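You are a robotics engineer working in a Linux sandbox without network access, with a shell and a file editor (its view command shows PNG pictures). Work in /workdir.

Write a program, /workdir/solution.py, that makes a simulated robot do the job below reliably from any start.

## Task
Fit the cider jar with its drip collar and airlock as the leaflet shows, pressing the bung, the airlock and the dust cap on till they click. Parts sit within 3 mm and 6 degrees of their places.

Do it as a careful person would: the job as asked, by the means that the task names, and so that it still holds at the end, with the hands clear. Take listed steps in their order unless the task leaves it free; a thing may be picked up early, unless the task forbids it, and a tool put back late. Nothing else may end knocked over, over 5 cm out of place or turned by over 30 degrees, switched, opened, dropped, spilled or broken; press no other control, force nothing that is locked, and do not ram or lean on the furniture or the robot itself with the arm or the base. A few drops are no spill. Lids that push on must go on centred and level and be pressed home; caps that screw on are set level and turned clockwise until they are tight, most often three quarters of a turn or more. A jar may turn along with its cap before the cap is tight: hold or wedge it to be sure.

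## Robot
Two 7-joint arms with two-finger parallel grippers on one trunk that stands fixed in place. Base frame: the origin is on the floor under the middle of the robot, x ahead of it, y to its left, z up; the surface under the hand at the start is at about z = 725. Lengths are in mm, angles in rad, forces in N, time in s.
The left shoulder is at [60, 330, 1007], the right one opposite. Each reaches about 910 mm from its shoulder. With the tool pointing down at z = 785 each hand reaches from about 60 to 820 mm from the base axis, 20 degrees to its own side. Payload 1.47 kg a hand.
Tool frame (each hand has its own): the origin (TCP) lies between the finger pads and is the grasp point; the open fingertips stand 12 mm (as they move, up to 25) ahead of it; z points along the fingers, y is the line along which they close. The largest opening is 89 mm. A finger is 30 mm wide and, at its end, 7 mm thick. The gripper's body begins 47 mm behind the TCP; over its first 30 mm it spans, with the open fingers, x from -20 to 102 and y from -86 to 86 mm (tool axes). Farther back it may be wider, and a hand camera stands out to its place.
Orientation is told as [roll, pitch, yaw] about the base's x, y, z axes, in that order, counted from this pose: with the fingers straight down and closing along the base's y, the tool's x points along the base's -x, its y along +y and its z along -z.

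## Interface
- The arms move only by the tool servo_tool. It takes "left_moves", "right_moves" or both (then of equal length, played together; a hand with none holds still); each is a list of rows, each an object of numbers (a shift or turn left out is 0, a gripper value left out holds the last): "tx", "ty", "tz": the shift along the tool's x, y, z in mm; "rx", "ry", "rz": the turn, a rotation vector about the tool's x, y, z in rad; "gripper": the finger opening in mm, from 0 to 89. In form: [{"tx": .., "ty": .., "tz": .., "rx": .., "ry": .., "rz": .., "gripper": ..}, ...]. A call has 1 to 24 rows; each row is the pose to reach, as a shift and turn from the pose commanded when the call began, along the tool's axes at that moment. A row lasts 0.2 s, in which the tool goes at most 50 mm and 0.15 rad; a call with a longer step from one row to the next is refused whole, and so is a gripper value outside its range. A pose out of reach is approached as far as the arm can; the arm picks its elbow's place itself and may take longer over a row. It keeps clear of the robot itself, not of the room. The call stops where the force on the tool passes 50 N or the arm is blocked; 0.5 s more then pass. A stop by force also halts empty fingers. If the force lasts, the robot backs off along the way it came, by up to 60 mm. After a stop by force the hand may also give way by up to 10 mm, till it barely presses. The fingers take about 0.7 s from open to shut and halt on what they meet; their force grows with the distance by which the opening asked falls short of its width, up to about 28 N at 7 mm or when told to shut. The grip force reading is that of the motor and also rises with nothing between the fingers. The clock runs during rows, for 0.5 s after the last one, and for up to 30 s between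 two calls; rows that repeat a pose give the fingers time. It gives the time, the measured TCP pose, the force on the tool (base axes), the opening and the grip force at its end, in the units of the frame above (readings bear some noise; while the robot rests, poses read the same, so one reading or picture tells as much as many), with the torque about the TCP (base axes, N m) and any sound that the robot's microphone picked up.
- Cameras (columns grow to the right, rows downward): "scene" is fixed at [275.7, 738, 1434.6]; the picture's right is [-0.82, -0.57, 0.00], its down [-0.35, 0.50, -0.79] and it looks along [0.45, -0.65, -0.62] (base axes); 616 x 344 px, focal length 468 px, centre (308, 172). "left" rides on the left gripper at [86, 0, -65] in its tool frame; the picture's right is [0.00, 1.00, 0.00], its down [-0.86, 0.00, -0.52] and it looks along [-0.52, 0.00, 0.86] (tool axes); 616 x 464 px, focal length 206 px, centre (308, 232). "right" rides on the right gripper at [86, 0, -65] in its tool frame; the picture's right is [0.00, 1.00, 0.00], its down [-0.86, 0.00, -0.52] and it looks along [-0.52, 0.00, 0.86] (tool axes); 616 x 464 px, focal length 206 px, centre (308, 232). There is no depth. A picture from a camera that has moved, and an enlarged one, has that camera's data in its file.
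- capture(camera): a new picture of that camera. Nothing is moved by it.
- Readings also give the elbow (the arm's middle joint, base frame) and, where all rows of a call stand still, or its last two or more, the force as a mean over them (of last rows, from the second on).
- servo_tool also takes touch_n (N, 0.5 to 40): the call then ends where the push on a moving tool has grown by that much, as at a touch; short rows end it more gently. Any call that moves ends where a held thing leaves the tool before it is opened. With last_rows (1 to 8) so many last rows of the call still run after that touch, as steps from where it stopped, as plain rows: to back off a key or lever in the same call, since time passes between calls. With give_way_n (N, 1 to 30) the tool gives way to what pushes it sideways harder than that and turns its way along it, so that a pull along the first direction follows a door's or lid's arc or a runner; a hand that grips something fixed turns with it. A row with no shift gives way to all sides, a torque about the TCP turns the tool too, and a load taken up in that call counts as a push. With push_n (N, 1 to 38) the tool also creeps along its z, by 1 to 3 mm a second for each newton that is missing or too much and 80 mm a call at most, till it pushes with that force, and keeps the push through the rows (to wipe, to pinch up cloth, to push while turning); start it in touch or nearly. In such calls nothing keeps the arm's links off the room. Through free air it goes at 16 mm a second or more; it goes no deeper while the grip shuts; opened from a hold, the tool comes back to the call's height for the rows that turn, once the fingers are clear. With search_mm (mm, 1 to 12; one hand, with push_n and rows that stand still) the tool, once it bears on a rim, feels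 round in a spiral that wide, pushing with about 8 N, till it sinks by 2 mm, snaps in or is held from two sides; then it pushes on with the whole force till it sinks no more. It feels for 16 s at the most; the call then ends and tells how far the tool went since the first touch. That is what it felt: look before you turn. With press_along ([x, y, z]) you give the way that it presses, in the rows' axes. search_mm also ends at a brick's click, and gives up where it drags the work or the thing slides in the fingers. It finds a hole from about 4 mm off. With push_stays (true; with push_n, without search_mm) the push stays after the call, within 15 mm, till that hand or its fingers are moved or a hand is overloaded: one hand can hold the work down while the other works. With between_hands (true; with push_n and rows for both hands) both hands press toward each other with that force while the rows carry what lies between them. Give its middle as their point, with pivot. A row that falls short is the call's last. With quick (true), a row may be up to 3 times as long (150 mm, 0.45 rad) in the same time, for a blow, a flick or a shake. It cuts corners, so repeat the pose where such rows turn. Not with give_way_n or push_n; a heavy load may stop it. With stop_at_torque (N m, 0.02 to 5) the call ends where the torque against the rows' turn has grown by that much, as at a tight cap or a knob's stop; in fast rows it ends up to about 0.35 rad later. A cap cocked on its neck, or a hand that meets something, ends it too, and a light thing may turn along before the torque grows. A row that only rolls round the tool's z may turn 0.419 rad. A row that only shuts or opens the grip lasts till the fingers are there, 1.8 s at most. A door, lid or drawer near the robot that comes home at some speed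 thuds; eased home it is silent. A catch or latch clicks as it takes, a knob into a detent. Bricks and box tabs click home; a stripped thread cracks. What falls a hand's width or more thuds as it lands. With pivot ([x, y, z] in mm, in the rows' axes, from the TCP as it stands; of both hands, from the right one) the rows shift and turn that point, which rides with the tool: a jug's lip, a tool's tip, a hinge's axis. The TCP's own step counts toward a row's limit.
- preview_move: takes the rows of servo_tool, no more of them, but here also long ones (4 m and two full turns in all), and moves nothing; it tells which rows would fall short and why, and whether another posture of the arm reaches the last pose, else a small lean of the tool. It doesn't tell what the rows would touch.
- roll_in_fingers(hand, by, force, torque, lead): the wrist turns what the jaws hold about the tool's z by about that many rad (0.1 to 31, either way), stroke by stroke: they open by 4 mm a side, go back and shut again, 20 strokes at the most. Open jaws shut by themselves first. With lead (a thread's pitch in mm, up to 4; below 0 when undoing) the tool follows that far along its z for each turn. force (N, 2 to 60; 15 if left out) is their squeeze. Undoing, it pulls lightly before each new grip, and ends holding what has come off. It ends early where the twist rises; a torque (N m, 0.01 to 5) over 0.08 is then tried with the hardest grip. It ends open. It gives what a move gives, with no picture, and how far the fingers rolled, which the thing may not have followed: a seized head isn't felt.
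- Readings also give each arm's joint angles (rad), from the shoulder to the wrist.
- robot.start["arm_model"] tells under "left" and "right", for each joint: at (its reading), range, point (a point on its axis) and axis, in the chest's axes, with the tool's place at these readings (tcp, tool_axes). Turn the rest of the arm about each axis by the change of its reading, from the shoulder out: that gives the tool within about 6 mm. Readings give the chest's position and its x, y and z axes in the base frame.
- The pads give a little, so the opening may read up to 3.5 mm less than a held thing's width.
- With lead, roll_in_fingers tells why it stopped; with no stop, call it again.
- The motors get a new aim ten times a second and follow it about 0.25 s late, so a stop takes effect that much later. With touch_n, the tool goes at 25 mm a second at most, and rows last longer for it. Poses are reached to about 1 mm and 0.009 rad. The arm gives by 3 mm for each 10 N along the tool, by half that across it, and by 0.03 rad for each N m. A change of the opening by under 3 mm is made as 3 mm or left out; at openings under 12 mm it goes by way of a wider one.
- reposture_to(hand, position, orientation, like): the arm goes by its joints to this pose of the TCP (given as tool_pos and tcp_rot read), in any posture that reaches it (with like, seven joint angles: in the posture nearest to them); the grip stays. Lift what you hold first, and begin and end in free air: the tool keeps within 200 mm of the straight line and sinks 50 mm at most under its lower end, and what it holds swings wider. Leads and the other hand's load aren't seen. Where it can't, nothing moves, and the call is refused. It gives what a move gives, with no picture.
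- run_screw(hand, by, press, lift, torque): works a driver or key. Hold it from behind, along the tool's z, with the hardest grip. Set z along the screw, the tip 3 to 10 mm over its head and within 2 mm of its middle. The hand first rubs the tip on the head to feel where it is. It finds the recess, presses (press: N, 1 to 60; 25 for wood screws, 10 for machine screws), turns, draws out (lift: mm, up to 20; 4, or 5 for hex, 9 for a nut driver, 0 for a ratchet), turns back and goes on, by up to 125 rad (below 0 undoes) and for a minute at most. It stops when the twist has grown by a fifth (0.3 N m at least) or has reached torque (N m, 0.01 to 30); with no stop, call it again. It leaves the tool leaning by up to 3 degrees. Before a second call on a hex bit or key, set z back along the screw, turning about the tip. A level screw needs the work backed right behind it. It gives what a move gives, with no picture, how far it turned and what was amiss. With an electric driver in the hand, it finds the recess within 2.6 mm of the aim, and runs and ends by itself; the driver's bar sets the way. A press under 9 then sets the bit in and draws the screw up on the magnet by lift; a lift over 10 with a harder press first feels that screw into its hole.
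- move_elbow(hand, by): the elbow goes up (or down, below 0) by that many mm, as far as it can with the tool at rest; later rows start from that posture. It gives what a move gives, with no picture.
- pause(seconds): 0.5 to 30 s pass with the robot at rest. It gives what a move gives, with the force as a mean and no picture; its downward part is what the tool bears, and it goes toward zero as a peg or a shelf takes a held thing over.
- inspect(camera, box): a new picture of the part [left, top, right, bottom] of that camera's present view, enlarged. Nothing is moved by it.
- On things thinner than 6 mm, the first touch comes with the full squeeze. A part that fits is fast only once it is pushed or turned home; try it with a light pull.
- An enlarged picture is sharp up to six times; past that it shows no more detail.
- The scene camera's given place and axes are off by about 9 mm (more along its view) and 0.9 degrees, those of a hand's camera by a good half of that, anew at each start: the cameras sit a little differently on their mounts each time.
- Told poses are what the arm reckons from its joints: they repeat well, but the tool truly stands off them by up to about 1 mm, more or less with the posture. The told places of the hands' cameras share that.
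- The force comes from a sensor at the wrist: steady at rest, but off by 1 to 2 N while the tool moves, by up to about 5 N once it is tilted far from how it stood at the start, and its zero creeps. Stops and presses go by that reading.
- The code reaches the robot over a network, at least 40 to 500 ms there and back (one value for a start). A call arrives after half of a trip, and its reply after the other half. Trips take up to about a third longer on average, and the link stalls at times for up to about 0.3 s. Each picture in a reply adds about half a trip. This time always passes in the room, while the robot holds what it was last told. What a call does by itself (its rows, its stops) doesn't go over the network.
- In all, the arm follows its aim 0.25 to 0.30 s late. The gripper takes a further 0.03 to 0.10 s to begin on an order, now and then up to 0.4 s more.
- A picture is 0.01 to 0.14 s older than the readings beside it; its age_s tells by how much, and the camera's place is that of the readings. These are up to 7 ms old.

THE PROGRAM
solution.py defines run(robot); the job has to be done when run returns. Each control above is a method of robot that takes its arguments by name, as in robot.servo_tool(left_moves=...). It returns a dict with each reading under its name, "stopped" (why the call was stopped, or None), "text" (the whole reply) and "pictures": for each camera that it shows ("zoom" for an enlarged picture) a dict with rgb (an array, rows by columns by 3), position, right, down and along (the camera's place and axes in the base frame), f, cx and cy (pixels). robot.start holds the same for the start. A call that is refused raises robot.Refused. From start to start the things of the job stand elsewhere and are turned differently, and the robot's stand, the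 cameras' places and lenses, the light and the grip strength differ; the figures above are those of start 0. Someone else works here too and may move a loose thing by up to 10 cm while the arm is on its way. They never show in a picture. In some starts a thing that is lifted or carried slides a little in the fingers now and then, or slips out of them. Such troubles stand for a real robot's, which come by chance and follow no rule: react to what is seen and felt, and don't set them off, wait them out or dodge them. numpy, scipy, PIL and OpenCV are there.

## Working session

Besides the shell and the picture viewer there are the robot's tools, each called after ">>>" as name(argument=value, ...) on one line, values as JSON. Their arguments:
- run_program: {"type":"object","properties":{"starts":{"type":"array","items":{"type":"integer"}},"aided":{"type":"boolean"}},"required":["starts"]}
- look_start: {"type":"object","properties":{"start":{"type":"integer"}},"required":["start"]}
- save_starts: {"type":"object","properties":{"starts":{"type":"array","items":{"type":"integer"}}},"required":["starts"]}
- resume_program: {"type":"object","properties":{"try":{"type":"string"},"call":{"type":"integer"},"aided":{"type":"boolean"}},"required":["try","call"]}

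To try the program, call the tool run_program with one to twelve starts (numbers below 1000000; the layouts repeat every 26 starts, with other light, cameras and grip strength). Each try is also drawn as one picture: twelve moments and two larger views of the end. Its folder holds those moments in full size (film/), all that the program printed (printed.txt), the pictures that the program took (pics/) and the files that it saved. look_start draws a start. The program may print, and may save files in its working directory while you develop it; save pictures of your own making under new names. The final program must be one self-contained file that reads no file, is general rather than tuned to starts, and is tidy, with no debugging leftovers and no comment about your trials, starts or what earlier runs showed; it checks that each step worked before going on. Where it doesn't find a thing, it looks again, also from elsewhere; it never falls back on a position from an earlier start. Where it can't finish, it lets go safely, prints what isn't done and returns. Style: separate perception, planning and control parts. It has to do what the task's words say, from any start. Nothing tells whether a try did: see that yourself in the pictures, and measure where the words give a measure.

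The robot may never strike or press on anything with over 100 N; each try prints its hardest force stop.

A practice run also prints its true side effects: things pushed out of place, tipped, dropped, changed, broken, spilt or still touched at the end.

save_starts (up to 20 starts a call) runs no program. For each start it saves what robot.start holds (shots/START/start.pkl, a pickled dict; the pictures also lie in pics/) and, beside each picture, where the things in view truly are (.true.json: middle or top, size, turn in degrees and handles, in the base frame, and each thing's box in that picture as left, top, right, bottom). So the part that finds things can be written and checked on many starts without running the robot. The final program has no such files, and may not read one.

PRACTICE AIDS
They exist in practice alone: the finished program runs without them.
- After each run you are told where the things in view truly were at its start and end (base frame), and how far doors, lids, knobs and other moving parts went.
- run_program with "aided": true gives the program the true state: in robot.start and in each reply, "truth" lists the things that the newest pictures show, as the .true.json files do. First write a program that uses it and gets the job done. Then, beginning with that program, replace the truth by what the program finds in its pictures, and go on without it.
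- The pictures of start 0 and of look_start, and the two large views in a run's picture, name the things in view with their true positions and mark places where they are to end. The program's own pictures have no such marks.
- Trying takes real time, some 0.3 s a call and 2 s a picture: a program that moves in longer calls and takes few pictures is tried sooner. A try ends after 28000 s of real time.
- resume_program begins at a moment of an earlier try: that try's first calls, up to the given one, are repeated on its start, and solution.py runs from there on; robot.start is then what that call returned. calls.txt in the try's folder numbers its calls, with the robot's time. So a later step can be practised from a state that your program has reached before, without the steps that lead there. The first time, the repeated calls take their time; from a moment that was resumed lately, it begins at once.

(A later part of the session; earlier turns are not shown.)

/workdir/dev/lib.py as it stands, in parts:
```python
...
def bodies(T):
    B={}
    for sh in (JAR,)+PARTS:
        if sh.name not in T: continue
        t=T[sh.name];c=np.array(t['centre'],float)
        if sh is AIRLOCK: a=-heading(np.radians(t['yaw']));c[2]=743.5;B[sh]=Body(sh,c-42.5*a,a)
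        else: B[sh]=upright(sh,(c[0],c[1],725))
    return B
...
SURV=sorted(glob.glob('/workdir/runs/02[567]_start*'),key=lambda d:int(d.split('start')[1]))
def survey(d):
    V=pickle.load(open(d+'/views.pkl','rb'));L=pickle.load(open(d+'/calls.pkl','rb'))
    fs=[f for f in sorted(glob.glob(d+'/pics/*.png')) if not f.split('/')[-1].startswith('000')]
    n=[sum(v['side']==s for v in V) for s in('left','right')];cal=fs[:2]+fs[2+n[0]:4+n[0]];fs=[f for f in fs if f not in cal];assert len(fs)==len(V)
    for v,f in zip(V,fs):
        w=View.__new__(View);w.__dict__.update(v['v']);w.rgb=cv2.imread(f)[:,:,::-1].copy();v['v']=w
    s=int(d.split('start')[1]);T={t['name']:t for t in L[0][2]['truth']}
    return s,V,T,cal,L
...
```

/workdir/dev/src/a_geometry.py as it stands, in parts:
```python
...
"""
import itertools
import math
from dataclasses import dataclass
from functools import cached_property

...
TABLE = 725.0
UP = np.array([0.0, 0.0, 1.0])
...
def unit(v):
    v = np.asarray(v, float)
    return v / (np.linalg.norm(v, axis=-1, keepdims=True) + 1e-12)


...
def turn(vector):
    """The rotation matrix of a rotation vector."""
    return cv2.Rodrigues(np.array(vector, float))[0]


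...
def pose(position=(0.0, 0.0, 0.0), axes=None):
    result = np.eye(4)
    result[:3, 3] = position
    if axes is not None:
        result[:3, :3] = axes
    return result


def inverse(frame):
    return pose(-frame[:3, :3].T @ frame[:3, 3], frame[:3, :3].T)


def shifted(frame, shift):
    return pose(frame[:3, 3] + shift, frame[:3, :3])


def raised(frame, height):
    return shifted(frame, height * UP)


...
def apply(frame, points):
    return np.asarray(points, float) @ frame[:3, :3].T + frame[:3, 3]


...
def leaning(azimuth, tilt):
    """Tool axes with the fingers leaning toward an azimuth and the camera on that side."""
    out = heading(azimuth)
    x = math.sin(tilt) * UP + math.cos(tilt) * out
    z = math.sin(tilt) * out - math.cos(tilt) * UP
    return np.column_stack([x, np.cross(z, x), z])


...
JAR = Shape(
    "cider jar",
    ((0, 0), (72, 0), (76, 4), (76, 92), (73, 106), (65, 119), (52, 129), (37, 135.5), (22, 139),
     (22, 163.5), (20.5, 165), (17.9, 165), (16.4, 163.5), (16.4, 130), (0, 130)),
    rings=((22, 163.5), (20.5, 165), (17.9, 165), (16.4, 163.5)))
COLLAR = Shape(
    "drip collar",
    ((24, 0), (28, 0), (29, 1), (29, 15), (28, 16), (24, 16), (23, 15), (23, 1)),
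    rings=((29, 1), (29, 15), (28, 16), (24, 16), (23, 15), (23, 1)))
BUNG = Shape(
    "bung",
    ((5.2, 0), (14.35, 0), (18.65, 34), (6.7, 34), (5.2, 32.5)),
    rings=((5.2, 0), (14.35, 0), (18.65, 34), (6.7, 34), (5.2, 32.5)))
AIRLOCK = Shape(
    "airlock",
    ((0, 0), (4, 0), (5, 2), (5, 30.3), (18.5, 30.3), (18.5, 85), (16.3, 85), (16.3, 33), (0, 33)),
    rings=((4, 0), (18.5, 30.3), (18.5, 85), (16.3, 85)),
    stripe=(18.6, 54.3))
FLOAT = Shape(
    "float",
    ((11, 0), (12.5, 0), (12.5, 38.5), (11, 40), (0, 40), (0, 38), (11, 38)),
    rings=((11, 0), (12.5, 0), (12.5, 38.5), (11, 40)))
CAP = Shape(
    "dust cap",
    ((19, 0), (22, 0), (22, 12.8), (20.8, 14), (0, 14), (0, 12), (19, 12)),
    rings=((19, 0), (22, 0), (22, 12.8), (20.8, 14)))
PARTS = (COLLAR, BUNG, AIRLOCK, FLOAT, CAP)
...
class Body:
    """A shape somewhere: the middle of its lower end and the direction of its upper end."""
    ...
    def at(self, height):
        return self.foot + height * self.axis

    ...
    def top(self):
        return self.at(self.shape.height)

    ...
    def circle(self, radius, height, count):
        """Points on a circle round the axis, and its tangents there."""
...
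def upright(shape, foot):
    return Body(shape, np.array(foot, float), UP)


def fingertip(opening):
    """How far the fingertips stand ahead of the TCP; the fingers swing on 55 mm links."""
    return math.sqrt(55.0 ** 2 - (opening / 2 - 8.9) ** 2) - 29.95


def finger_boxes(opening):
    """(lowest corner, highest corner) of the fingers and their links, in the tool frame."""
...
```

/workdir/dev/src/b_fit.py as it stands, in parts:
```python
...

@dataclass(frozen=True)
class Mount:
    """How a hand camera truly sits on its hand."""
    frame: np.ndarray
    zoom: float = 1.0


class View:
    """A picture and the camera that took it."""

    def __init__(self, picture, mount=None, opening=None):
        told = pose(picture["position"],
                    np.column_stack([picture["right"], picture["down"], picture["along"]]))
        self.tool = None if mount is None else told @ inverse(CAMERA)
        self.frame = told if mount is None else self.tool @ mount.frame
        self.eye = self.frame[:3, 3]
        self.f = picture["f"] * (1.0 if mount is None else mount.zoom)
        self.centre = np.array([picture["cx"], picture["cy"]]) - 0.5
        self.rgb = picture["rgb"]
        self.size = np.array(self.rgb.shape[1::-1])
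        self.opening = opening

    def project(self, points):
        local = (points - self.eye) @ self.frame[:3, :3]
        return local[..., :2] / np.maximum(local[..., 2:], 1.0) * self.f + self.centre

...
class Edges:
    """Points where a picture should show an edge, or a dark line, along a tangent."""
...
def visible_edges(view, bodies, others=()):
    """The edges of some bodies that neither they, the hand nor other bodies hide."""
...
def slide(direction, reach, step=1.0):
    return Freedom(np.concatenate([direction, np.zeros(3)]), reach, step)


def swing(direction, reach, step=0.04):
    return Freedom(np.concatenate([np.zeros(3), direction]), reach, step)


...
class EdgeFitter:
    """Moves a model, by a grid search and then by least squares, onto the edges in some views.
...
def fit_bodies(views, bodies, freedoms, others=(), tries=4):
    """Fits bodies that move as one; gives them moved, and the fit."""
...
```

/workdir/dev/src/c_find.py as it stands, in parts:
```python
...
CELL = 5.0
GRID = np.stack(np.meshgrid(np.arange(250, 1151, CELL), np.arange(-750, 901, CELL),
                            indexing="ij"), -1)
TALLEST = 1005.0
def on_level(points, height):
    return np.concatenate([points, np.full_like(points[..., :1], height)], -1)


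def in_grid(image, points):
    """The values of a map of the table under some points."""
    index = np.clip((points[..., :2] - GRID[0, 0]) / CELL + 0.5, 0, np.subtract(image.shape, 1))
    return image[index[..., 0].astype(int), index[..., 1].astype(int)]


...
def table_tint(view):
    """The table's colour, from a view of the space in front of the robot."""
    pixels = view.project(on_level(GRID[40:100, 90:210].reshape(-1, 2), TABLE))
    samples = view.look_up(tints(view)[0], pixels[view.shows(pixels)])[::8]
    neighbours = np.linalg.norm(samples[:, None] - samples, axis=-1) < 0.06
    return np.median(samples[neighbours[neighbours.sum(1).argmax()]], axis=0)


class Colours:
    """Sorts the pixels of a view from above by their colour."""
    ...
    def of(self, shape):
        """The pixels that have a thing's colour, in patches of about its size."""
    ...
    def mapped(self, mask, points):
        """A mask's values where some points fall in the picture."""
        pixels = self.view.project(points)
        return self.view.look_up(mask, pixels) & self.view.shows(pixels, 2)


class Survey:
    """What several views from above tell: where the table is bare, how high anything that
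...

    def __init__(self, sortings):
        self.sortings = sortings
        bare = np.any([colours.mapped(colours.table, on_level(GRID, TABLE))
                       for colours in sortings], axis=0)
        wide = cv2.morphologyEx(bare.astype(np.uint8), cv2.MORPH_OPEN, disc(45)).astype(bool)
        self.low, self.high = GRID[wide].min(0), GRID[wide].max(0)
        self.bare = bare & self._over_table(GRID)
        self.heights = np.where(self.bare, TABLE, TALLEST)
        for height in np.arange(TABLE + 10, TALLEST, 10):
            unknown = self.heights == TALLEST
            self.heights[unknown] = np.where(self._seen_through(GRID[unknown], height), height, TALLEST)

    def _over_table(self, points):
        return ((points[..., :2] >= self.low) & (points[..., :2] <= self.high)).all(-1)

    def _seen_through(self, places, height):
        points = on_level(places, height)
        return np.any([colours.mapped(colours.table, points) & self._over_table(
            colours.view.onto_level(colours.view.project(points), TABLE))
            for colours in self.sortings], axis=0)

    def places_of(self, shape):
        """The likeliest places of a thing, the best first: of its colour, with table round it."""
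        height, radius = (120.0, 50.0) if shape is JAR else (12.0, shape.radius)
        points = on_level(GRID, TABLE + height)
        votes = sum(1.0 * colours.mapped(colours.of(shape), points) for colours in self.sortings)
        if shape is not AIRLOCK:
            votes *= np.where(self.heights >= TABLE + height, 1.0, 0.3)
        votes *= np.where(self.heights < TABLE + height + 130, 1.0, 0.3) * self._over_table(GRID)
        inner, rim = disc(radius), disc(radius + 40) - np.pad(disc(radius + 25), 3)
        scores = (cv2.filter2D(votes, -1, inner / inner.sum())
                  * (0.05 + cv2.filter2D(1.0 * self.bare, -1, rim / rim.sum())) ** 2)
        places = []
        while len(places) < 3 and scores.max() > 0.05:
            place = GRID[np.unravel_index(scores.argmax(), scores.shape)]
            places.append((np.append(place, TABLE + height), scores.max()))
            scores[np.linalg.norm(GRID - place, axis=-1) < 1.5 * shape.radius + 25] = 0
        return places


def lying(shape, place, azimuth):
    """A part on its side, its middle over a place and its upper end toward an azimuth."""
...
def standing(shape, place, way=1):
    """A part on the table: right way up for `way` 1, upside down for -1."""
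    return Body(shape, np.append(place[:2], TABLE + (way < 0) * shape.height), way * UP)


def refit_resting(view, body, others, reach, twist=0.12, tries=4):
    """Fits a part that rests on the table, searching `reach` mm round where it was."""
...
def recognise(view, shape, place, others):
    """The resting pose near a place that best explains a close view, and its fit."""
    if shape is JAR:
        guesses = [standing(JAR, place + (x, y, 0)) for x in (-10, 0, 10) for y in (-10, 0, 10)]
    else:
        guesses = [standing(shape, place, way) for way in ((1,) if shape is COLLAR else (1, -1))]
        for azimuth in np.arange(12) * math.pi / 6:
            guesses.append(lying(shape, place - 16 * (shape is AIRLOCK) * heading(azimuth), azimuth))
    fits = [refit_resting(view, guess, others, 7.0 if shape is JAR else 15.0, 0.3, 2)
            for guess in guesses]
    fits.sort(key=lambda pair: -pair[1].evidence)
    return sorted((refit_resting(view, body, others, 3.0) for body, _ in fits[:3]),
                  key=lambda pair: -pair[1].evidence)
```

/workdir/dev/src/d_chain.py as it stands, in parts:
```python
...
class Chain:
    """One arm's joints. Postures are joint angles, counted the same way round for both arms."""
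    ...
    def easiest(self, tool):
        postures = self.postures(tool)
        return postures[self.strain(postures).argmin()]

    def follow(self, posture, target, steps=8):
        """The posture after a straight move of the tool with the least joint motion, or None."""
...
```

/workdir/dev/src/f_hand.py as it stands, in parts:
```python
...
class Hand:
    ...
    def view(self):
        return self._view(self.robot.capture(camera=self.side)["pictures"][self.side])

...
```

```bash
cd /workdir; python3 - <<'E'
p='/workdir/dev/src/c_find.py';s=open(p).read()
s=s.replace("place - 16 * (shape is AIRLOCK)","place - 8 * (shape is AIRLOCK)")
s=s.replace('''    return sorted((refit_resting(view, body, others, 3.0) for body, _ in fits[:3]),
                  key=lambda pair: -pair[1].evidence)
''','''    return max((refit_resting(view, body, others, 3.0) for body, _ in fits[:4]),
               key=lambda pair: pair[1].evidence)
''')
s=s.replace('''    def __init__(self, sortings):
        self.sortings = sortings
''','''    def __init__(self, sortings, loose):
        self.sortings = sortings
''')
s=s.replace('''height, TALLEST)

    def _over_table''','''height, TALLEST)
        self.places = {shape: self._places_of(shape) for shape in (JAR, *loose)}
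        for shape in loose:
            for place in self.places[shape][:1]:
                self._level_off(shape, place)

    def _level_off(self, shape, place):
        """Gives the map a part's own height: views overstate it, and see through the airlock."""
        distance = np.linalg.norm(GRID - place[:2], axis=-1)
        height = TABLE + min(shape.height, 40.0) + 5
        self.heights[(distance < shape.radius + 12) & (self.heights > height)] = height
        if shape is AIRLOCK:
            self.heights[(distance < 70) & self.bare & (self._votes(shape, 18.0) > 0)] = height

    def clear(self, body):
        """Takes a thing whose pose is known off the map."""
        near = body.distance(on_level(GRID, min(body.centre[2], TABLE + 40))) < 12
        _, labels = cv2.connectedComponents((self.heights > TABLE).astype(np.uint8))
        patch = np.isin(labels, labels[near & (labels > 0)])
        reach = math.hypot(body.shape.radius, body.shape.height / 2) + 18
        alone = not (patch & (np.linalg.norm(GRID - body.centre[:2], axis=-1) > reach)).any()
        self.heights[near | (patch & alone)] = TABLE

    def _over_table''')
s=s.replace('''    def places_of(self, shape):''','''    def _votes(self, shape, height):
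        points = on_level(GRID, TABLE + height)
        return sum(1.0 * colours.mapped(colours.of(shape), points) for colours in self.sortings)

    def _places_of(self, shape):''')
s=s.replace('''        points = on_level(GRID, TABLE + height)
        votes = sum(1.0 * colours.mapped(colours.of(shape), points) for colours in self.sortings)
        if shape is not''','''        votes = self._votes(shape, height)
        if shape is not''')
s=s.replace("places.append((np.append(place, TABLE + height), scores.max()))","places.append(np.append(place, TABLE + height))")
s+='''
def fit_in_hand(view, held, reach=5.0, twist=0.16):
    """Fits a part between the fingers, which may have slid, turned or been squashed there."""
    tool = view.tool
    x, y, z = tool[:3, :3].T
    body = held.moved(tool)
    squash = min(1.0, (view.opening + 0.5) / (2 * held.shape.radius)) if held.shape is BUNG else 1.0

    def edges_of(view, motion):
        moved = body.moved(motion)
        edges = visible_edges(dataclass_copy(view, opening=view.opening / squash), [moved])
        across = (edges.points - moved.centre) @ y
        return Edges(edges.points - (1 - squash) * across[:, None] * y, edges.tangents, edges.dark)

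    step = max(1.0, reach / 8)
    freedoms = [slide(x, reach, step), slide(z, reach, step), slide(y, 0.9),
                swing(y, twist, 0.04 * step), swing(np.cross(y, body.axis), 0.03)]
    fit = EdgeFitter([view], edges_of, body.centre, freedoms).best()
    return body.moved(inverse(tool) @ fit.motion), fit


def fit_upright(view, bodies, others, reach):
    """Fits things that stand on one another, searching `reach` mm to all sides."""
    freedoms = [slide(axis, reach) for axis in np.eye(3)[:2]] + [slide(UP, 2.0)]
    return fit_bodies([view], bodies, freedoms, others)


def fit_freely(view, body, others, reach, twist):
    """Fits a part that may be shifted and tilted any way."""
    a, b = np.linalg.svd(body.axis[None])[2][1:]
    freedoms = ([slide(axis, reach, max(1.0, reach / 4)) for axis in np.eye(3)]
                + [swing(axis, twist, max(0.06, twist / 3)) for axis in (a, b)])
    (body,), fit = fit_bodies([view], [body], freedoms, others)
    return body, fit

'''
s=s.replace("edges = visible_edges(dataclass_copy(view, opening=view.opening / squash), [moved])","edges = visible_edges(widened, [moved])")
s=s.replace('''held.shape is BUNG else 1.0

''','''held.shape is BUNG else 1.0
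    widened = copy.copy(view)
    widened.opening = view.opening / squash

''')
open(p,'w').write(s)
p='/workdir/dev/src/a_geometry.py';s=open(p).read()
s=s.replace("import itertools\n","import copy\nimport itertools\n")
s=s.replace('''def fingertip(opening):''','''@dataclass(frozen=True)
class Seat:
    """Where a part belongs, and how it is put there."""
    host: Shape         # the thing that it goes into or over
    height: float       # of its lower end above the table
    depth: float        # of its lower end under the host's top
    free: float         # so much of its lower end must be clear of the fingers
    pitch: float        # the angle between fingers and part that suits best
    force: float        # the most that pressing it home may take; 0 where it rests loose


SEATS = {
    COLLAR: Seat(JAR, 138.0, 27.0, 2.0, 0.1, 0.0),
    BUNG: Seat(JAR, 150.0, 15.0, 20.0, 0.1, 38.0),
    AIRLOCK: Seat(BUNG, 154.5, 29.5, 42.0, 1.4, 32.0),
    FLOAT: Seat(AIRLOCK, 187.0, 52.5, 28.0, 0.45, 0.0),
    CAP: Seat(AIRLOCK, 228.0, 11.5, 1.5, 0.45, 26.0),
}


def seated(shape, jar):
    return jar if shape is JAR else upright(shape, jar.at(SEATS[shape].height))


def fingertip(opening):''')
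open(p,'w').write(s)
E
cat > dev/src/e_plan.py <<'E'
# ======================================================================================
# Planning: grasps, stances and routes
# ======================================================================================

PITCHES = np.arange(-12, 12) * math.pi / 12
AZIMUTHS = np.arange(32) * math.pi / 16
PLAY = 14.0         # the fingers open this much wider than a part
HOVER = 70.0        # a hand comes in from this far above


def finger_points(opening):
    return np.array([(x, y, z) for low, high in finger_boxes(opening)
                     for x in (low[0], 0, high[0]) for y in (low[1], high[1])
                     for z in (low[2], high[2])])


def hand_spheres(openings, held=None):
    """Centres and radii of spheres that cover the hand and its load, in the tool frame."""
    knuckle = max(openings) / 4 + 45
    bulk = np.array([(0, 0, -112, 44), (0, 0, -70, 27), (-35, 0, -103, 22), (55, 0, -102, 24),
                     *((x, side * y, z, r) for side in (1, -1) for x, y, z, r in
                       ((0, 27, -70, 26), (0, knuckle, -68, 19), (86, 14, -73, 24)))])
    points = [finger_points(opening) for opening in openings]
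    if held is not None:
        points += [held.circle(r, z, 10)[0] for r, z in held.shape.outside]
    points = np.vstack(points)
    return np.vstack([bulk[:, :3], points]), np.append(bulk[:, 3], np.zeros(len(points)))


def way_out(tool):
    """The most upward direction in which open fingers slide clear of a part."""
    return unit(UP - tool[..., 2:3, 1] * tool[..., :3, 1])


class Obstacles:
    """The surveyed heights, the table's sides, known bodies and the other arm."""

    def __init__(self, survey, bodies, spheres):
        self.bodies, self.spheres = bodies, spheres
        self.sides = survey.low[1] - 30, survey.high[1] + 30
        heights = np.where(GRID[..., 0] < survey.low[0] + 30, TABLE, survey.heights)
        self.levels = np.arange(TABLE + 10, TALLEST + 1, 10, dtype=np.float32)
        self.planes = np.dstack([
            np.minimum(cv2.distanceTransform((heights <= level - 10).astype(np.uint8), cv2.DIST_L2, 5), 40)
            for level in self.levels]) * CELL

    def distance(self, points):
        """The distance from some points to the nearest obstacle other than the table."""
        above = np.maximum(points[..., 2:].astype(np.float32) - self.levels, 0)
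        distance = np.sqrt((in_grid(self.planes, points) ** 2 + above ** 2).min(-1)) - 5
        distance = np.minimum(distance, np.minimum(points[..., 1] - self.sides[0],
                                                   self.sides[1] - points[..., 1]))
        for body in self.bodies:
            distance = np.minimum(distance, body.distance(points))
        for centre, radius in zip(*self.spheres):
            distance = np.minimum(distance, np.linalg.norm(points - centre, axis=-1) - radius - 10)
        return distance

    def free_places(self, near, count):
        """Roomy places on the table for setting a part down, the handiest first."""
        places = GRID[40:100:3, ::3].reshape(-1, 2)
        room = self.distance(on_level(places, TABLE + 5))
        costs = (np.maximum(130 - room, 0) ** 2 / 12 + np.linalg.norm(places - near[:2], axis=1) / 3
                 + np.linalg.norm(places - (540, 0), axis=1))
        chosen = []
        for _ in range(count):
            chosen.append(places[costs.argmin()])
            costs[np.linalg.norm(places - chosen[-1], axis=1) < 120] = np.inf
        return chosen


@lru_cache
def contact_map(shape, pitch):
    """Places for a part's middle between the fingers, and how well the pads hold it at each."""
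    tip = fingertip(2 * shape.radius)
    centres = np.stack(np.meshgrid(np.arange(-39, 40.0), 0.0, np.arange(-30, 35.0) + tip), -1)
    centres = centres.reshape(-1, 3)
    heights = np.arange(0.5, shape.height)
    wall = heights[shape.distance(np.full_like(heights, shape.radius), heights) < 1.6]
    x, _, z = (centres[:, None] + (wall[:, None] - shape.height / 2) * held_axis(pitch)).T
    inside = np.min([15 - abs(x), tip - z, z - tip + 36], axis=0)
    quality = np.clip(inside, 0, 7).sum(0)
    off_middle = np.linalg.norm(centres - (0, 0, tip - 12), axis=1)
    return centres, np.minimum(quality, 130) - 0.02 * off_middle ** 2, quality


def held_axis(pitch):
    return np.array([math.sin(pitch), 0.0, -math.cos(pitch)])


def best_hold(shape, pitch, floors):
    """The best pose for a part in the tool frame, and its quality, that keeps the fingers above
    some floors, each a normal in the tool frame and a depth under the part's middle."""
    centres, merit, quality = contact_map(shape, pitch)
    corners = np.vstack([finger_points(2 * shape.radius + play) for play in (0, PLAY)])
    for normal, depth in floors:
        merit = np.where(centres @ normal - depth <= (corners @ normal).min(), merit, -np.inf)
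    best, axis = merit.argmax(), held_axis(pitch)
    return (Body(shape, centres[best] - shape.height / 2 * axis, axis),
            quality[best] * np.isfinite(merit[best]))


def holding(held, body, azimuth):
    """The tool pose that puts a held part in the place of a body, from one of the sides round it."""
    side = np.cross(body.axis, UP) if abs(body.axis[2]) < 0.99 else np.cross(body.axis, (1, 0, 0))
    frame = np.column_stack([np.cross(unit(side), body.axis), unit(side), body.axis])
    axes = frame @ leaning(azimuth, math.atan2(held.axis[0], -held.axis[2]))
    axes = turn(np.cross(axes @ held.axis, body.axis)) @ axes
    return pose(body.foot - axes @ held.foot, axes)


def hold_depth(held):
    """How deep a held part can go into its host before the fingers come near the host's top."""
    seat = SEATS[held.shape]
    free = ((finger_points(2 * held.shape.radius) - held.foot) @ held.axis).min()
    return seat.depth if seat.free < seat.depth and held.shape is not FLOAT else min(seat.depth, free - 3)


@dataclass(frozen=True, eq=False)
class Stance:
    """A tool pose, the posture to take it in, and the part that the hand holds there."""
    cost: float
    tool: np.ndarray
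    posture: np.ndarray
    held: Body


class Planner:
    """Plans for one arm among obstacles."""

    def __init__(self, chain, obstacles):
        self.chain, self.obstacles = chain, obstacles

    def _clearances(self, centres, radii):
        return self.obstacles.distance(centres) - radii, centres[..., 2] - radii - TABLE

    def stances(self, tools, helds, openings, extra=0.0):
        """The usable ones of some tool poses, the best first."""
        if not len(tools):
            return []
        tools = np.array(tools)
        centres, radii = hand_spheres(openings)
        centres = centres @ tools[:, :3, :3].transpose(0, 2, 1) + tools[:, None, :3, 3]
        costs = np.zeros(len(tools)) + extra
        for back in (0, 25, 50, HOVER):
            room, height = self._clearances(centres + back * way_out(tools)[:, None], radii)
            tight = np.maximum(18 - np.where(radii > 0, np.minimum(room, height), room + 6), 0)
            costs += (tight ** 2 * np.where(radii > 0, 1 / 300, 1 / 6000)).sum(1)
            costs[(room.min(1) < 0.5) | (height.min(1) < 1)] = np.inf
        usable = np.flatnonzero(np.isfinite(costs))
        postures = self.chain.postures(tools[usable])
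        strains = self.chain.strain(postures)
        order = np.argsort(strains, axis=1)[:, :24:2]
        postures = np.nan_to_num(np.take_along_axis(postures, order[..., None], 1))
        room = np.minimum(*self._clearances(*self.chain.spheres(postures))).min(-1)
        strains = (np.take_along_axis(strains, order, 1) + np.maximum(25 - room, 0) ** 2 / 500
                   + np.where(room < 0, np.inf, 0))
        found = [Stance(costs[i] + strain.min(), tools[i], posture[strain.argmin()], helds[i])
                 for i, strain, posture in zip(usable, strains, postures) if strain.min() < np.inf]
        return sorted(found, key=lambda stance: stance.cost)

    def placings(self, held, bodies):
        """Stances that put a held part in the place of one of some bodies."""
        tools = [holding(held, body, azimuth) for body in bodies
                 for azimuth in (AZIMUTHS if abs(body.axis[2]) > 0.7 else (0, math.pi))]
        tools = [tool for tool in tools if tool[2, 2] < 0.35]
        width = 2 * held.shape.radius
        return self.stances(tools, [held] * len(tools), (width, width + PLAY))

    def grasps(self, body, pitch, floor):
        """Stances that take a body at a pitch, with the fingers above a floor of its next place."""
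        shape, tools, helds, costs = body.shape, [], [], []
        for azimuth in AZIMUTHS:
            up = holding(Body(shape, np.zeros(3), held_axis(pitch)), body, azimuth)[2, :3]
            if up[2] > 0.1 or up[0] < -0.65:
                continue
            held, quality = best_hold(shape, pitch, [floor, (up, body.centre[2] - TABLE - 2)])
            if quality > 14:
                tools.append(holding(held, body, azimuth))
                helds.append(held)
                costs.append(15 / quality + 2 * up[1] ** 2 + 2 * min(up[0], 0) ** 2)
        width = 2 * shape.radius
        return self.stances(tools, helds, (width, width + PLAY), np.array(costs))

    def _room_along(self, start, goal, spheres):
        """The least clearance at each of some postures between two."""
        postures = np.linspace(start, goal, 2 + int(np.abs(goal - start).max() / 0.03))
        tools = self.chain.tool(postures)
        centres = spheres[0] @ tools[:, :3, :3].transpose(0, 2, 1) + tools[:, None, :3, 3]
        hand = np.minimum(*self._clearances(centres, spheres[1])).min(1)
        return np.minimum(hand, np.minimum(*self._clearances(*self.chain.spheres(postures))).min(1) + 15)

    def route(self, start, goal, opening, held=None, via=None):
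        """Postures that lead clear of everything from one posture to another, or None."""
        spheres = hand_spheres([opening], held)

        def clear(a, b, margin):
            return self._room_along(a, b, spheres).min() >= margin

        def lifts(posture):
            found, margin = [(0, posture)], min(18, self._room_along(posture, posture, spheres).min() - 4)
            for height in (40, 80, 130, 190, 260, 330):
                higher = self.chain.follow(found[-1][1], raised(self.chain.tool(posture), height), 3)
                if higher is None or not clear(posture, higher, margin):
                    break
                found.append((height, higher))
            return found

        pairs = sorted(itertools.product(lifts(start), lifts(goal)), key=lambda p: p[0][0] + p[1][0])
        for stops in ([], [via]) if via is not None else ([],):
            for (_, first), (_, last) in pairs:
                way = [first, *stops, last]
                if all(clear(a, b, 18) for a, b in zip(way, way[1:])):
                    way = [start, *way, goal]
                    return [posture for a, b in zip(way, way[1:]) for posture in
                            np.linspace(a, b, 1 + math.ceil(np.abs(b - a).max() / 0.8))[1:]]
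        return None

    def route_to(self, start, stance, tool, opening, held=None, via=None):
        """A route to a tool pose near a stance, from which a straight move leads to the stance."""
        goal = self.chain.follow(stance.posture, tool)
        return None if goal is None else self.route(start, goal, opening, held, via)


def fitting_options(planner, body, jar):
    """Ways for one arm to take a part straight to its seat: (cost, grasp stance)."""
    shape, seat, options = body.shape, SEATS[body.shape], []
    for pitch in PITCHES[(PITCHES > -0.3) & (PITCHES < 1.85)]:
        grasps = planner.grasps(body, pitch, (held_axis(pitch), shape.height / 2 - seat.free))
        ends = grasps and planner.placings(grasps[0].held, [release_pose(grasps[0].held, jar)])
        options += [(grasp.cost + end.cost + 0.6 * (pitch - seat.pitch) ** 2, grasp)
                    for grasp in grasps[:4] for end in ends[:1]]
    return options


def release_pose(held, jar):
    """Where a held part is when the fingers let it go."""
    body = seated(held.shape, jar)
    return upright(held.shape, body.at(SEATS[held.shape].depth - hold_depth(held)))


def resting_poses(shape, places, kind):
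    if kind == "lying":
        return [lying(shape, place, azimuth) for place in places for azimuth in AZIMUTHS[::2]]
    return [standing(shape, place, 1 if kind == "upright" else -1) for place in places]


def staging_options(planner, body, kind):
    """Ways for one arm to set a part down elsewhere, upright or lying: (cost, grasp stance)."""
    shape, options = body.shape, []
    goals = resting_poses(shape, planner.obstacles.free_places(body.centre, 3), kind)
    for pitch, side in itertools.product(PITCHES, (0, math.pi) if kind == "lying" else (0,)):
        up = holding(Body(shape, np.zeros(3), held_axis(pitch)), goals[0], side)[2, :3]
        if up[2] > -0.3 or up[0] < -0.65:
            continue
        grasps = planner.grasps(body, pitch, (up, goals[0].centre[2] - TABLE - 2))
        ends = grasps and planner.placings(grasps[0].held, goals)
        options += [(grasp.cost + end.cost, grasp) for grasp in grasps[:4] for end in ends[:1]]
    return options

E
sed -i 's/^from functools import cached_property/from functools import cached_property, lru_cache/' dev/src/a_geometry.py
cat > dev/t10.py <<'E'
exec(open('/workdir/dev/lib.py').read())
import time
def setup(d):
    s,V,T,cal,L=survey(d);W=[v for v in V if v['kind']=='wide'];B=bodies(T);S0=L[0][2]
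    tint={v['side']:table_tint(v['v']) for v in W if v['k']==0}
    S=Survey([Colours(v['v'],tint[v['side']]) for v in W],PARTS);S.heights[GRID[...,0]<440]=TABLE;S.clear(B[JAR])
    C=[Chain(S0['arm_model'][k],S0['chest position']) for k in('left','right')]
    park=[c.easiest(pose((300,340*c.outward,1110),leaning(0,.2))) for c in C]
    def planners(stack):
        out=[]
        for i in (0,1):
            o=C[1-i];a=o.spheres(park[1-i]);h=hand_spheres([0]);n=(h[1]>0).sum()
            out.append(Planner(C[i],Obstacles(S,stack,(np.vstack([a[0],apply(o.tool(park[1-i]),h[0][:n])]),np.r_[a[1],h[1][:n]]))))
        return out
    return s,S,B,C,park,planners
if __name__=='__main__':
  for d in SURV[int(sys.argv[1])::int(sys.argv[2])]:
    s,S,B,C,park,planners=setup(d);stack=[B[JAR]];out=[];t=time.time()
    for sh in PARTS:
        S.clear(B[sh]);P=planners(stack)
        O=sorted([(c,g,i) for i in(0,1) for c,g in fitting_options(P[i],B[sh],B[JAR])],key=lambda o:o[0])
        if not O: out.append('%-26s'%'none')
        else:
            c,g,i=O[0];w=2*sh.radius;hov=shifted(g.tool,HOVER*way_out(g.tool))
            P2=planners(stack+[B[sh]])[i];r=P2.route_to(park[i],g,hov,w+PLAY)
            e=P[i].placings(g.held,[release_pose(g.held,B[JAR])])[0]
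            r2=r and P[i].route_to(r[-1],e,raised(e.tool,hold_depth(g.held)+30),w,g.held)
            out.append('%s %4.1f p%4.0f t%3.0f s%3.0f %s %s'%('LR'[i],c,np.degrees(np.arctan2(g.held.axis[0],-g.held.axis[2])),np.degrees(np.arcsin(g.tool[2,0])),np.degrees(np.arcsin(g.tool[2,1])),len(r) if r else '-',len(r2) if r2 else '-'))
        stack=stack+[seated(sh,B[JAR])]
    print('%2d'%s,' | '.join(out),round(time.time()-t),flush=True)
E
export OMP_NUM_THREADS=1; python3 dev/t10.py 0 2 > /tmp/o0 & python3 dev/t10.py 1 2 > /tmp/o1; wait; sort -n /tmp/o0 /tmp/o1
```

```text
Traceback (most recent call last):
  File "/workdir/dev/t10.py", line 21, in <module>
    O=sorted([(c,g,i) for i in(0,1) for c,g in fitting_options(P[i],B[sh],B[JAR])],key=lambda o:o[0])
                                               ~~~~~~~~~~~~~~~^^^^^^^^^^^^^^^^^^^
  File "/workdir/dev/src/e_plan.py", line 229, in fitting_options
    grasps = planner.grasps(body, pitch, (held_axis(pitch), shape.height / 2 - seat.free))
  File "/workdir/dev/src/e_plan.py", line 183, in grasps
    return self.stances(tools, helds, (width, width + PLAY), np.array(costs))
           ~~~~~~~~~~~~^^^^^^^^^^^^^^^^^^^^^^^^^^^^^^^^^^^^^^^^^^^^^^^^^^^^^^
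  File "/workdir/dev/src/e_plan.py", line 146, in stances
    room, height = self._clearances(centres + back * way_out(tools)[:, None], radii)
                   ~~~~~~~~~~~~~~~~^^^^^^^^^^^^^^^^^^^^^^^^^^^^^^^^^^^^^^^^^^^^^^^^^
  File "/workdir/dev/src/e_plan.py", line 135, in _clearances
    return self.obstacles.distance(centres) - radii, centres[..., 2] - radii - TABLE
           ~~~~~~~~~~~~~~~~~~~~~~~^^^^^^^^^
  File "/workdir/dev/src/e_plan.py", line 50, in distance
    distance = np.sqrt((in_grid(self.planes, points) ** 2 + above ** 2).min(-1)) - 5
                        ~~~~~~~^^^^^^^^^^^^^^^^^^^^^
  File "/workdir/dev/src/c_find.py", line 25, in in_grid
    index = np.clip((points[..., :2] - GRID[0, 0]) / CELL + 0.5, 0, np.subtract(image.shape, 1))
ValueError: operands could not be broadcast together with shapes (32,154,2) () (3,) 
Traceback (most recent call last):
  File "/workdir/dev/t10.py", line 21, in <module>
    O=sorted([(c,g,i) for i in(0,1) for c,g in fitting_options(P[i],B[sh],B[JAR])],key=lambda o:o[0])
                                               ~~~~~~~~~~~~~~~^^^^^^^^^^^^^^^^^^^
  File "/workdir/dev/src/e_plan.py", line 229, in fitting_options
    grasps = planner.grasps(body, pitch, (held_axis(pitch), shape.height / 2 - seat.free))
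  File "/workdir/dev/src/e_plan.py", line 183, in grasps
    return self.stances(tools, helds, (width, width + PLAY), np.array(costs))
           ~~~~~~~~~~~~^^^^^^^^^^^^^^^^^^^^^^^^^^^^^^^^^^^^^^^^^^^^^^^^^^^^^^
  File "/workdir/dev/src/e_plan.py", line 146, in stances
    room, height = self._clearances(centres + back * way_out(tools)[:, None], radii)
                   ~~~~~~~~~~~~~~~~^^^^^^^^^^^^^^^^^^^^^^^^^^^^^^^^^^^^^^^^^^^^^^^^^
  File "/workdir/dev/src/e_plan.py", line 135, in _clearances
    return self.obstacles.distance(centres) - radii, centres[..., 2] - radii - TABLE
           ~~~~~~~~~~~~~~~~~~~~~~~^^^^^^^^^
  File "/workdir/dev/src/e_plan.py", line 50, in distance
    distance = np.sqrt((in_grid(self.planes, points) ** 2 + above ** 2).min(-1)) - 5
                        ~~~~~~~^^^^^^^^^^^^^^^^^^^^^
  File "/workdir/dev/src/c_find.py", line 25, in in_grid
    index = np.clip((points[..., :2] - GRID[0, 0]) / CELL + 0.5, 0, np.subtract(image.shape, 1))
ValueError: operands could not be broadcast together with shapes (32,154,2) () (3,) 
```

```bash
cd /workdir; sed -i 's/np.subtract(image.shape, 1))/np.subtract(image.shape[:2], 1))/' dev/src/c_find.py
export OMP_NUM_THREADS=1; python3 dev/t10.py 0 2 > /tmp/o0 2>&1 & python3 dev/t10.py 1 2 > /tmp/o1 2>&1; wait; sort -n /tmp/o0 /tmp/o1 | tail -28 | cut -c1-170
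```

```text
 0 L  0.3 p  15 t 15 s  0 2 2 | L  0.3 p   0 t  0 s  0 2 3 | R  3.1 p 105 t 14 s 22 3 4 | L  0.4 p  15 t 15 s  0 4 2 | R  0.4 p  30 t 30 s  0 2 4 6
 1 L  0.4 p  15 t 15 s  0 3 2 | L  0.3 p   0 t  0 s  0 2 2 | none                       | L  0.4 p  15 t 15 s  0 2 3 | L  0.4 p  30 t 30 s  0 3 3 5
28 L  0.9 p  45 t 45 s  0 3 2 | L  0.3 p   0 t  0 s  0 3 2 | L  0.1 p  90 t -0 s  0 2 5 | L  0.4 p  15 t 15 s  0 2 3 | L  1.9 p  60 t 60 s  0 5 5 7
29 L  0.4 p  15 t 15 s  0 3 3 | L  0.3 p   0 t  0 s  0 2 2 | L  1.0 p  75 t-14 s-22 4 5 | L  0.5 p  30 t 30 s -0 3 2 | R  0.4 p  30 t 30 s  0 2 3 6
30 L  0.4 p  15 t 15 s  0 2 2 | L  0.3 p  15 t 15 s  0 3 2 | L  1.3 p  60 t-30 s  0 4 4 | R  0.4 p  15 t 15 s  0 2 4 | R  0.4 p  30 t 30 s  0 3 3 6
31 L  0.4 p  15 t 15 s -0 3 2 | L  0.3 p   0 t  0 s  0 3 - | R  1.3 p 105 t 14 s 22 3 3 | L  0.4 p  15 t 15 s -0 2 3 | R  0.4 p  30 t 30 s  0 2 4 6
32 L  0.4 p  15 t 15 s  0 2 1 | L  0.3 p   0 t  0 s  0 2 2 | R  0.2 p  90 t -0 s  0 3 4 | L  0.4 p  15 t 15 s -0 3 2 | R  0.5 p  30 t 30 s -0 3 3 7
33 L  0.3 p  15 t 15 s  0 2 2 | L  0.4 p  30 t 30 s -0 4 2 | L  0.3 p  90 t -0 s  0 3 5 | R  0.4 p  15 t 15 s  0 2 2 | L  1.4 p  45 t 45 s  0 3 2 7
34 L  0.4 p  15 t 15 s -0 3 1 | L  0.3 p  15 t 15 s  0 3 2 | R  0.2 p  90 t -0 s-11 3 4 | L  0.4 p  15 t 15 s  0 2 2 | R  0.4 p  30 t 30 s  0 3 2 7
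35 L  0.4 p  15 t 15 s  0 2 2 | L  0.3 p  15 t 15 s  0 3 2 | L  0.3 p  75 t-15 s  0 4 4 | R  0.4 p  15 t 15 s -0 2 2 | R  0.4 p  30 t 30 s  0 2 2 8
36 L  0.3 p  15 t 15 s  0 2 2 | L  0.3 p   0 t  0 s  0 - - | L  1.7 p  90 t -0 s 22 4 5 | L  0.4 p  15 t 15 s -0 2 2 | L  0.4 p  15 t 15 s -0 2 2 7
37 L  0.3 p  15 t 15 s  0 2 2 | L  0.3 p   0 t  0 s  0 3 2 | none                       | R  0.4 p  15 t 15 s -0 2 2 | L  0.4 p  30 t 30 s  0 3 2 5
38 L  0.4 p  15 t 15 s  0 2 2 | L  0.3 p   0 t  0 s  0 3 1 | L  1.0 p  90 t -0 s 22 3 5 | L  0.5 p  45 t 45 s  0 3 2 | R  0.4 p  15 t 15 s -0 2 3 6
39 L  0.4 p  15 t 15 s  0 2 2 | L  0.3 p   0 t  0 s  0 2 2 | L  0.4 p  75 t-15 s  0 3 4 | L  0.4 p  30 t 30 s -0 3 2 | L  0.4 p  30 t 30 s  0 3 2 8
40 L  0.4 p  15 t 15 s  0 2 2 | L  0.3 p   0 t  0 s  0 2 2 | R  0.2 p  90 t -0 s  0 2 4 | R  0.4 p  15 t 15 s  0 3 2 | R  0.4 p  30 t 30 s  0 2 3 6
41 L  0.4 p  15 t 15 s -0 2 4 | R  1.5 p  45 t 45 s  0 3 3 | L  0.2 p  90 t -0 s-11 3 4 | L  0.4 p  15 t 15 s  0 2 4 | L  0.4 p  30 t 30 s  0 3 2 7
42 L  0.3 p  15 t 15 s  0 2 3 | R  1.7 p  45 t 45 s  0 3 2 | R  0.1 p  90 t -0 s  0 3 4 | L  0.4 p  15 t 15 s -0 3 3 | L  0.4 p  30 t 30 s  0 3 2 7
43 L  0.4 p  30 t 30 s  0 2 2 | L  0.3 p   0 t  0 s  0 2 2 | L  0.4 p  75 t-15 s  0 3 4 | L  0.5 p  45 t 45 s  0 3 2 | R  0.4 p  15 t 15 s  0 2 2 7
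44 L  0.4 p  15 t 15 s  0 2 3 | L  0.3 p   0 t  0 s  0 2 2 | R  0.1 p  90 t -0 s  0 2 5 | R  0.5 p  30 t 30 s  0 3 2 | R  0.4 p  30 t 30 s  0 2 3 6
45 L  0.3 p  15 t 15 s  0 3 2 | L  0.3 p   0 t  0 s  0 2 2 | R  0.1 p  90 t -0 s  0 2 3 | R  0.5 p  45 t 45 s  0 3 2 | L  0.4 p  30 t 30 s  0 3 2 6
46 L  0.4 p  15 t 15 s  0 2 3 | L  0.3 p  15 t 15 s  0 2 2 | L  0.3 p  90 t -0 s  0 4 5 | L  0.4 p  15 t 15 s  0 3 1 | L  0.4 p  30 t 30 s  0 3 2 6
47 L  0.4 p  15 t 15 s  0 2 2 | L  0.3 p   0 t  0 s  0 2 2 | R  0.4 p  75 t-15 s  0 3 4 | R  0.4 p  30 t 30 s  0 3 3 | R  0.4 p  30 t 30 s  0 2 3 6
48 L  0.3 p  15 t 15 s  0 2 2 | L  0.3 p   0 t  0 s  0 2 2 | L  0.4 p  75 t-15 s  0 3 4 | R  0.4 p  30 t 30 s  0 3 2 | R  0.5 p  15 t 15 s  0 2 3 5
49 L  0.3 p  15 t 15 s -0 3 1 | L  0.3 p   0 t  0 s  0 2 2 | L  0.3 p  75 t-15 s  0 3 4 | R  0.4 p  30 t 30 s  0 2 3 | R  0.4 p  30 t 30 s  0 3 2 6
50 L  0.4 p  15 t 15 s  0 2 2 | L  0.3 p   0 t  0 s  0 3 2 | R  0.3 p  90 t -0 s 11 3 4 | L  0.4 p  30 t 30 s  0 3 2 | L  0.6 p  45 t 45 s  0 3 2 5
51 L  0.4 p  15 t 15 s  0 2 3 | L  0.3 p   0 t  0 s  0 2 2 | L  0.3 p  75 t-15 s  0 3 4 | L  0.4 p  30 t 30 s -0 3 2 | L  0.4 p  30 t 30 s  0 2 3 5
```

```bash
cd /workdir; cat > dev/q.py <<'E'
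__name__='x';exec(open('/workdir/dev/t10.py').read())
s,S,B,C,park,planners=setup(SURV[10]);print(s);stack=[B[JAR],seated(COLLAR,B[JAR])];S.clear(B[COLLAR]);S.clear(B[BUNG]);P=planners(stack)
O=sorted(fitting_options(P[0],B[BUNG],B[JAR]),key=lambda o:o[0]);g=O[0][1];print(g.tool,g.posture,g.held.foot)
q=g.posture;sp=hand_spheres([51])
for h in (0,70,110,150,200,260,330,400):
    q=C[0].follow(q,raised(g.tool,h));T=C[0].tool(q);r=P[0]._clearances(apply(T,sp[0]),sp[1])[0];a=P[0]._clearances(*C[0].spheres(q))[0];print(h,q,r.min(),r.argmin(),a.min(),a.argmin())
print(P[0]._room_along(park[0],q,sp), P[0]._clearances(*C[0].spheres(park[0])))
print(S.heights[60:130:4,190:250:4]-725)
E
python3 dev/q.py
```

```text
36
[[  0.98   0.2    0.   679.  ]
 [  0.2   -0.98   0.   357.  ]
 [  0.     0.    -1.   769.18]
 [  0.     0.     0.     1.  ]] [ 0.01  0.74  0.04  1.56 -0.04  0.84 -0.13] [ 0.    0.   44.18]
0 [ 0.01  0.74  0.04  1.56 -0.04  0.84 -0.13] 17.968997955322266 6 63.69972229003906 2
70 [ 0.01  0.63  0.05  1.53 -0.03  0.98 -0.13] 17.968997955322266 6 63.69972229003906 2
110 [ 0.01  0.59  0.05  1.48 -0.03  1.07 -0.13] 17.968997955322266 6 63.69972229003906 2
150 [ 0.01  0.55  0.05  1.42 -0.03  1.17 -0.14] 17.968997955322266 6 63.69972229003906 2
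200 [ 0.01  0.53  0.05  1.32 -0.03  1.3  -0.14] 30.902931213378906 6 63.69972229003906 2
260 [ 0.01  0.54  0.05  1.13 -0.03  1.48 -0.14] 78.93440246582031 6 63.69972229003906 2
330 [ 0.02  0.67  0.05  0.72 -0.03  1.76 -0.14] 96.69972229003906 0 63.69972229003906 2Traceback (most recent call last):
  File "/workdir/dev/q.py", line 6, in <module>
    q=C[0].follow(q,raised(g.tool,h));T=C[0].tool(q);r=P[0]._clearances(apply(T,sp[0]),sp[1])[0];a=P[0]._clearances(*C[0].spheres(q))[0];print(h,q,r.min(),r.argmin(),a.min(),a.argmin())
                                        ~~~~~~~~~^^^
  File "/workdir/dev/src/d_chain.py", line 42, in tool
    return self.frames(postures)[..., 7, :, :]
           ~~~~~~~~~~~^^^^^^^^^^
  File "/workdir/dev/src/d_chain.py", line 34, in frames
    link[..., a, a] = link[..., b, b] = np.cos(postures[..., joint])
                                               ~~~~~~~~^^^^^^^^^^^^
IndexError: too many indices for array: array is 0-dimensional, but 1 were indexed
```

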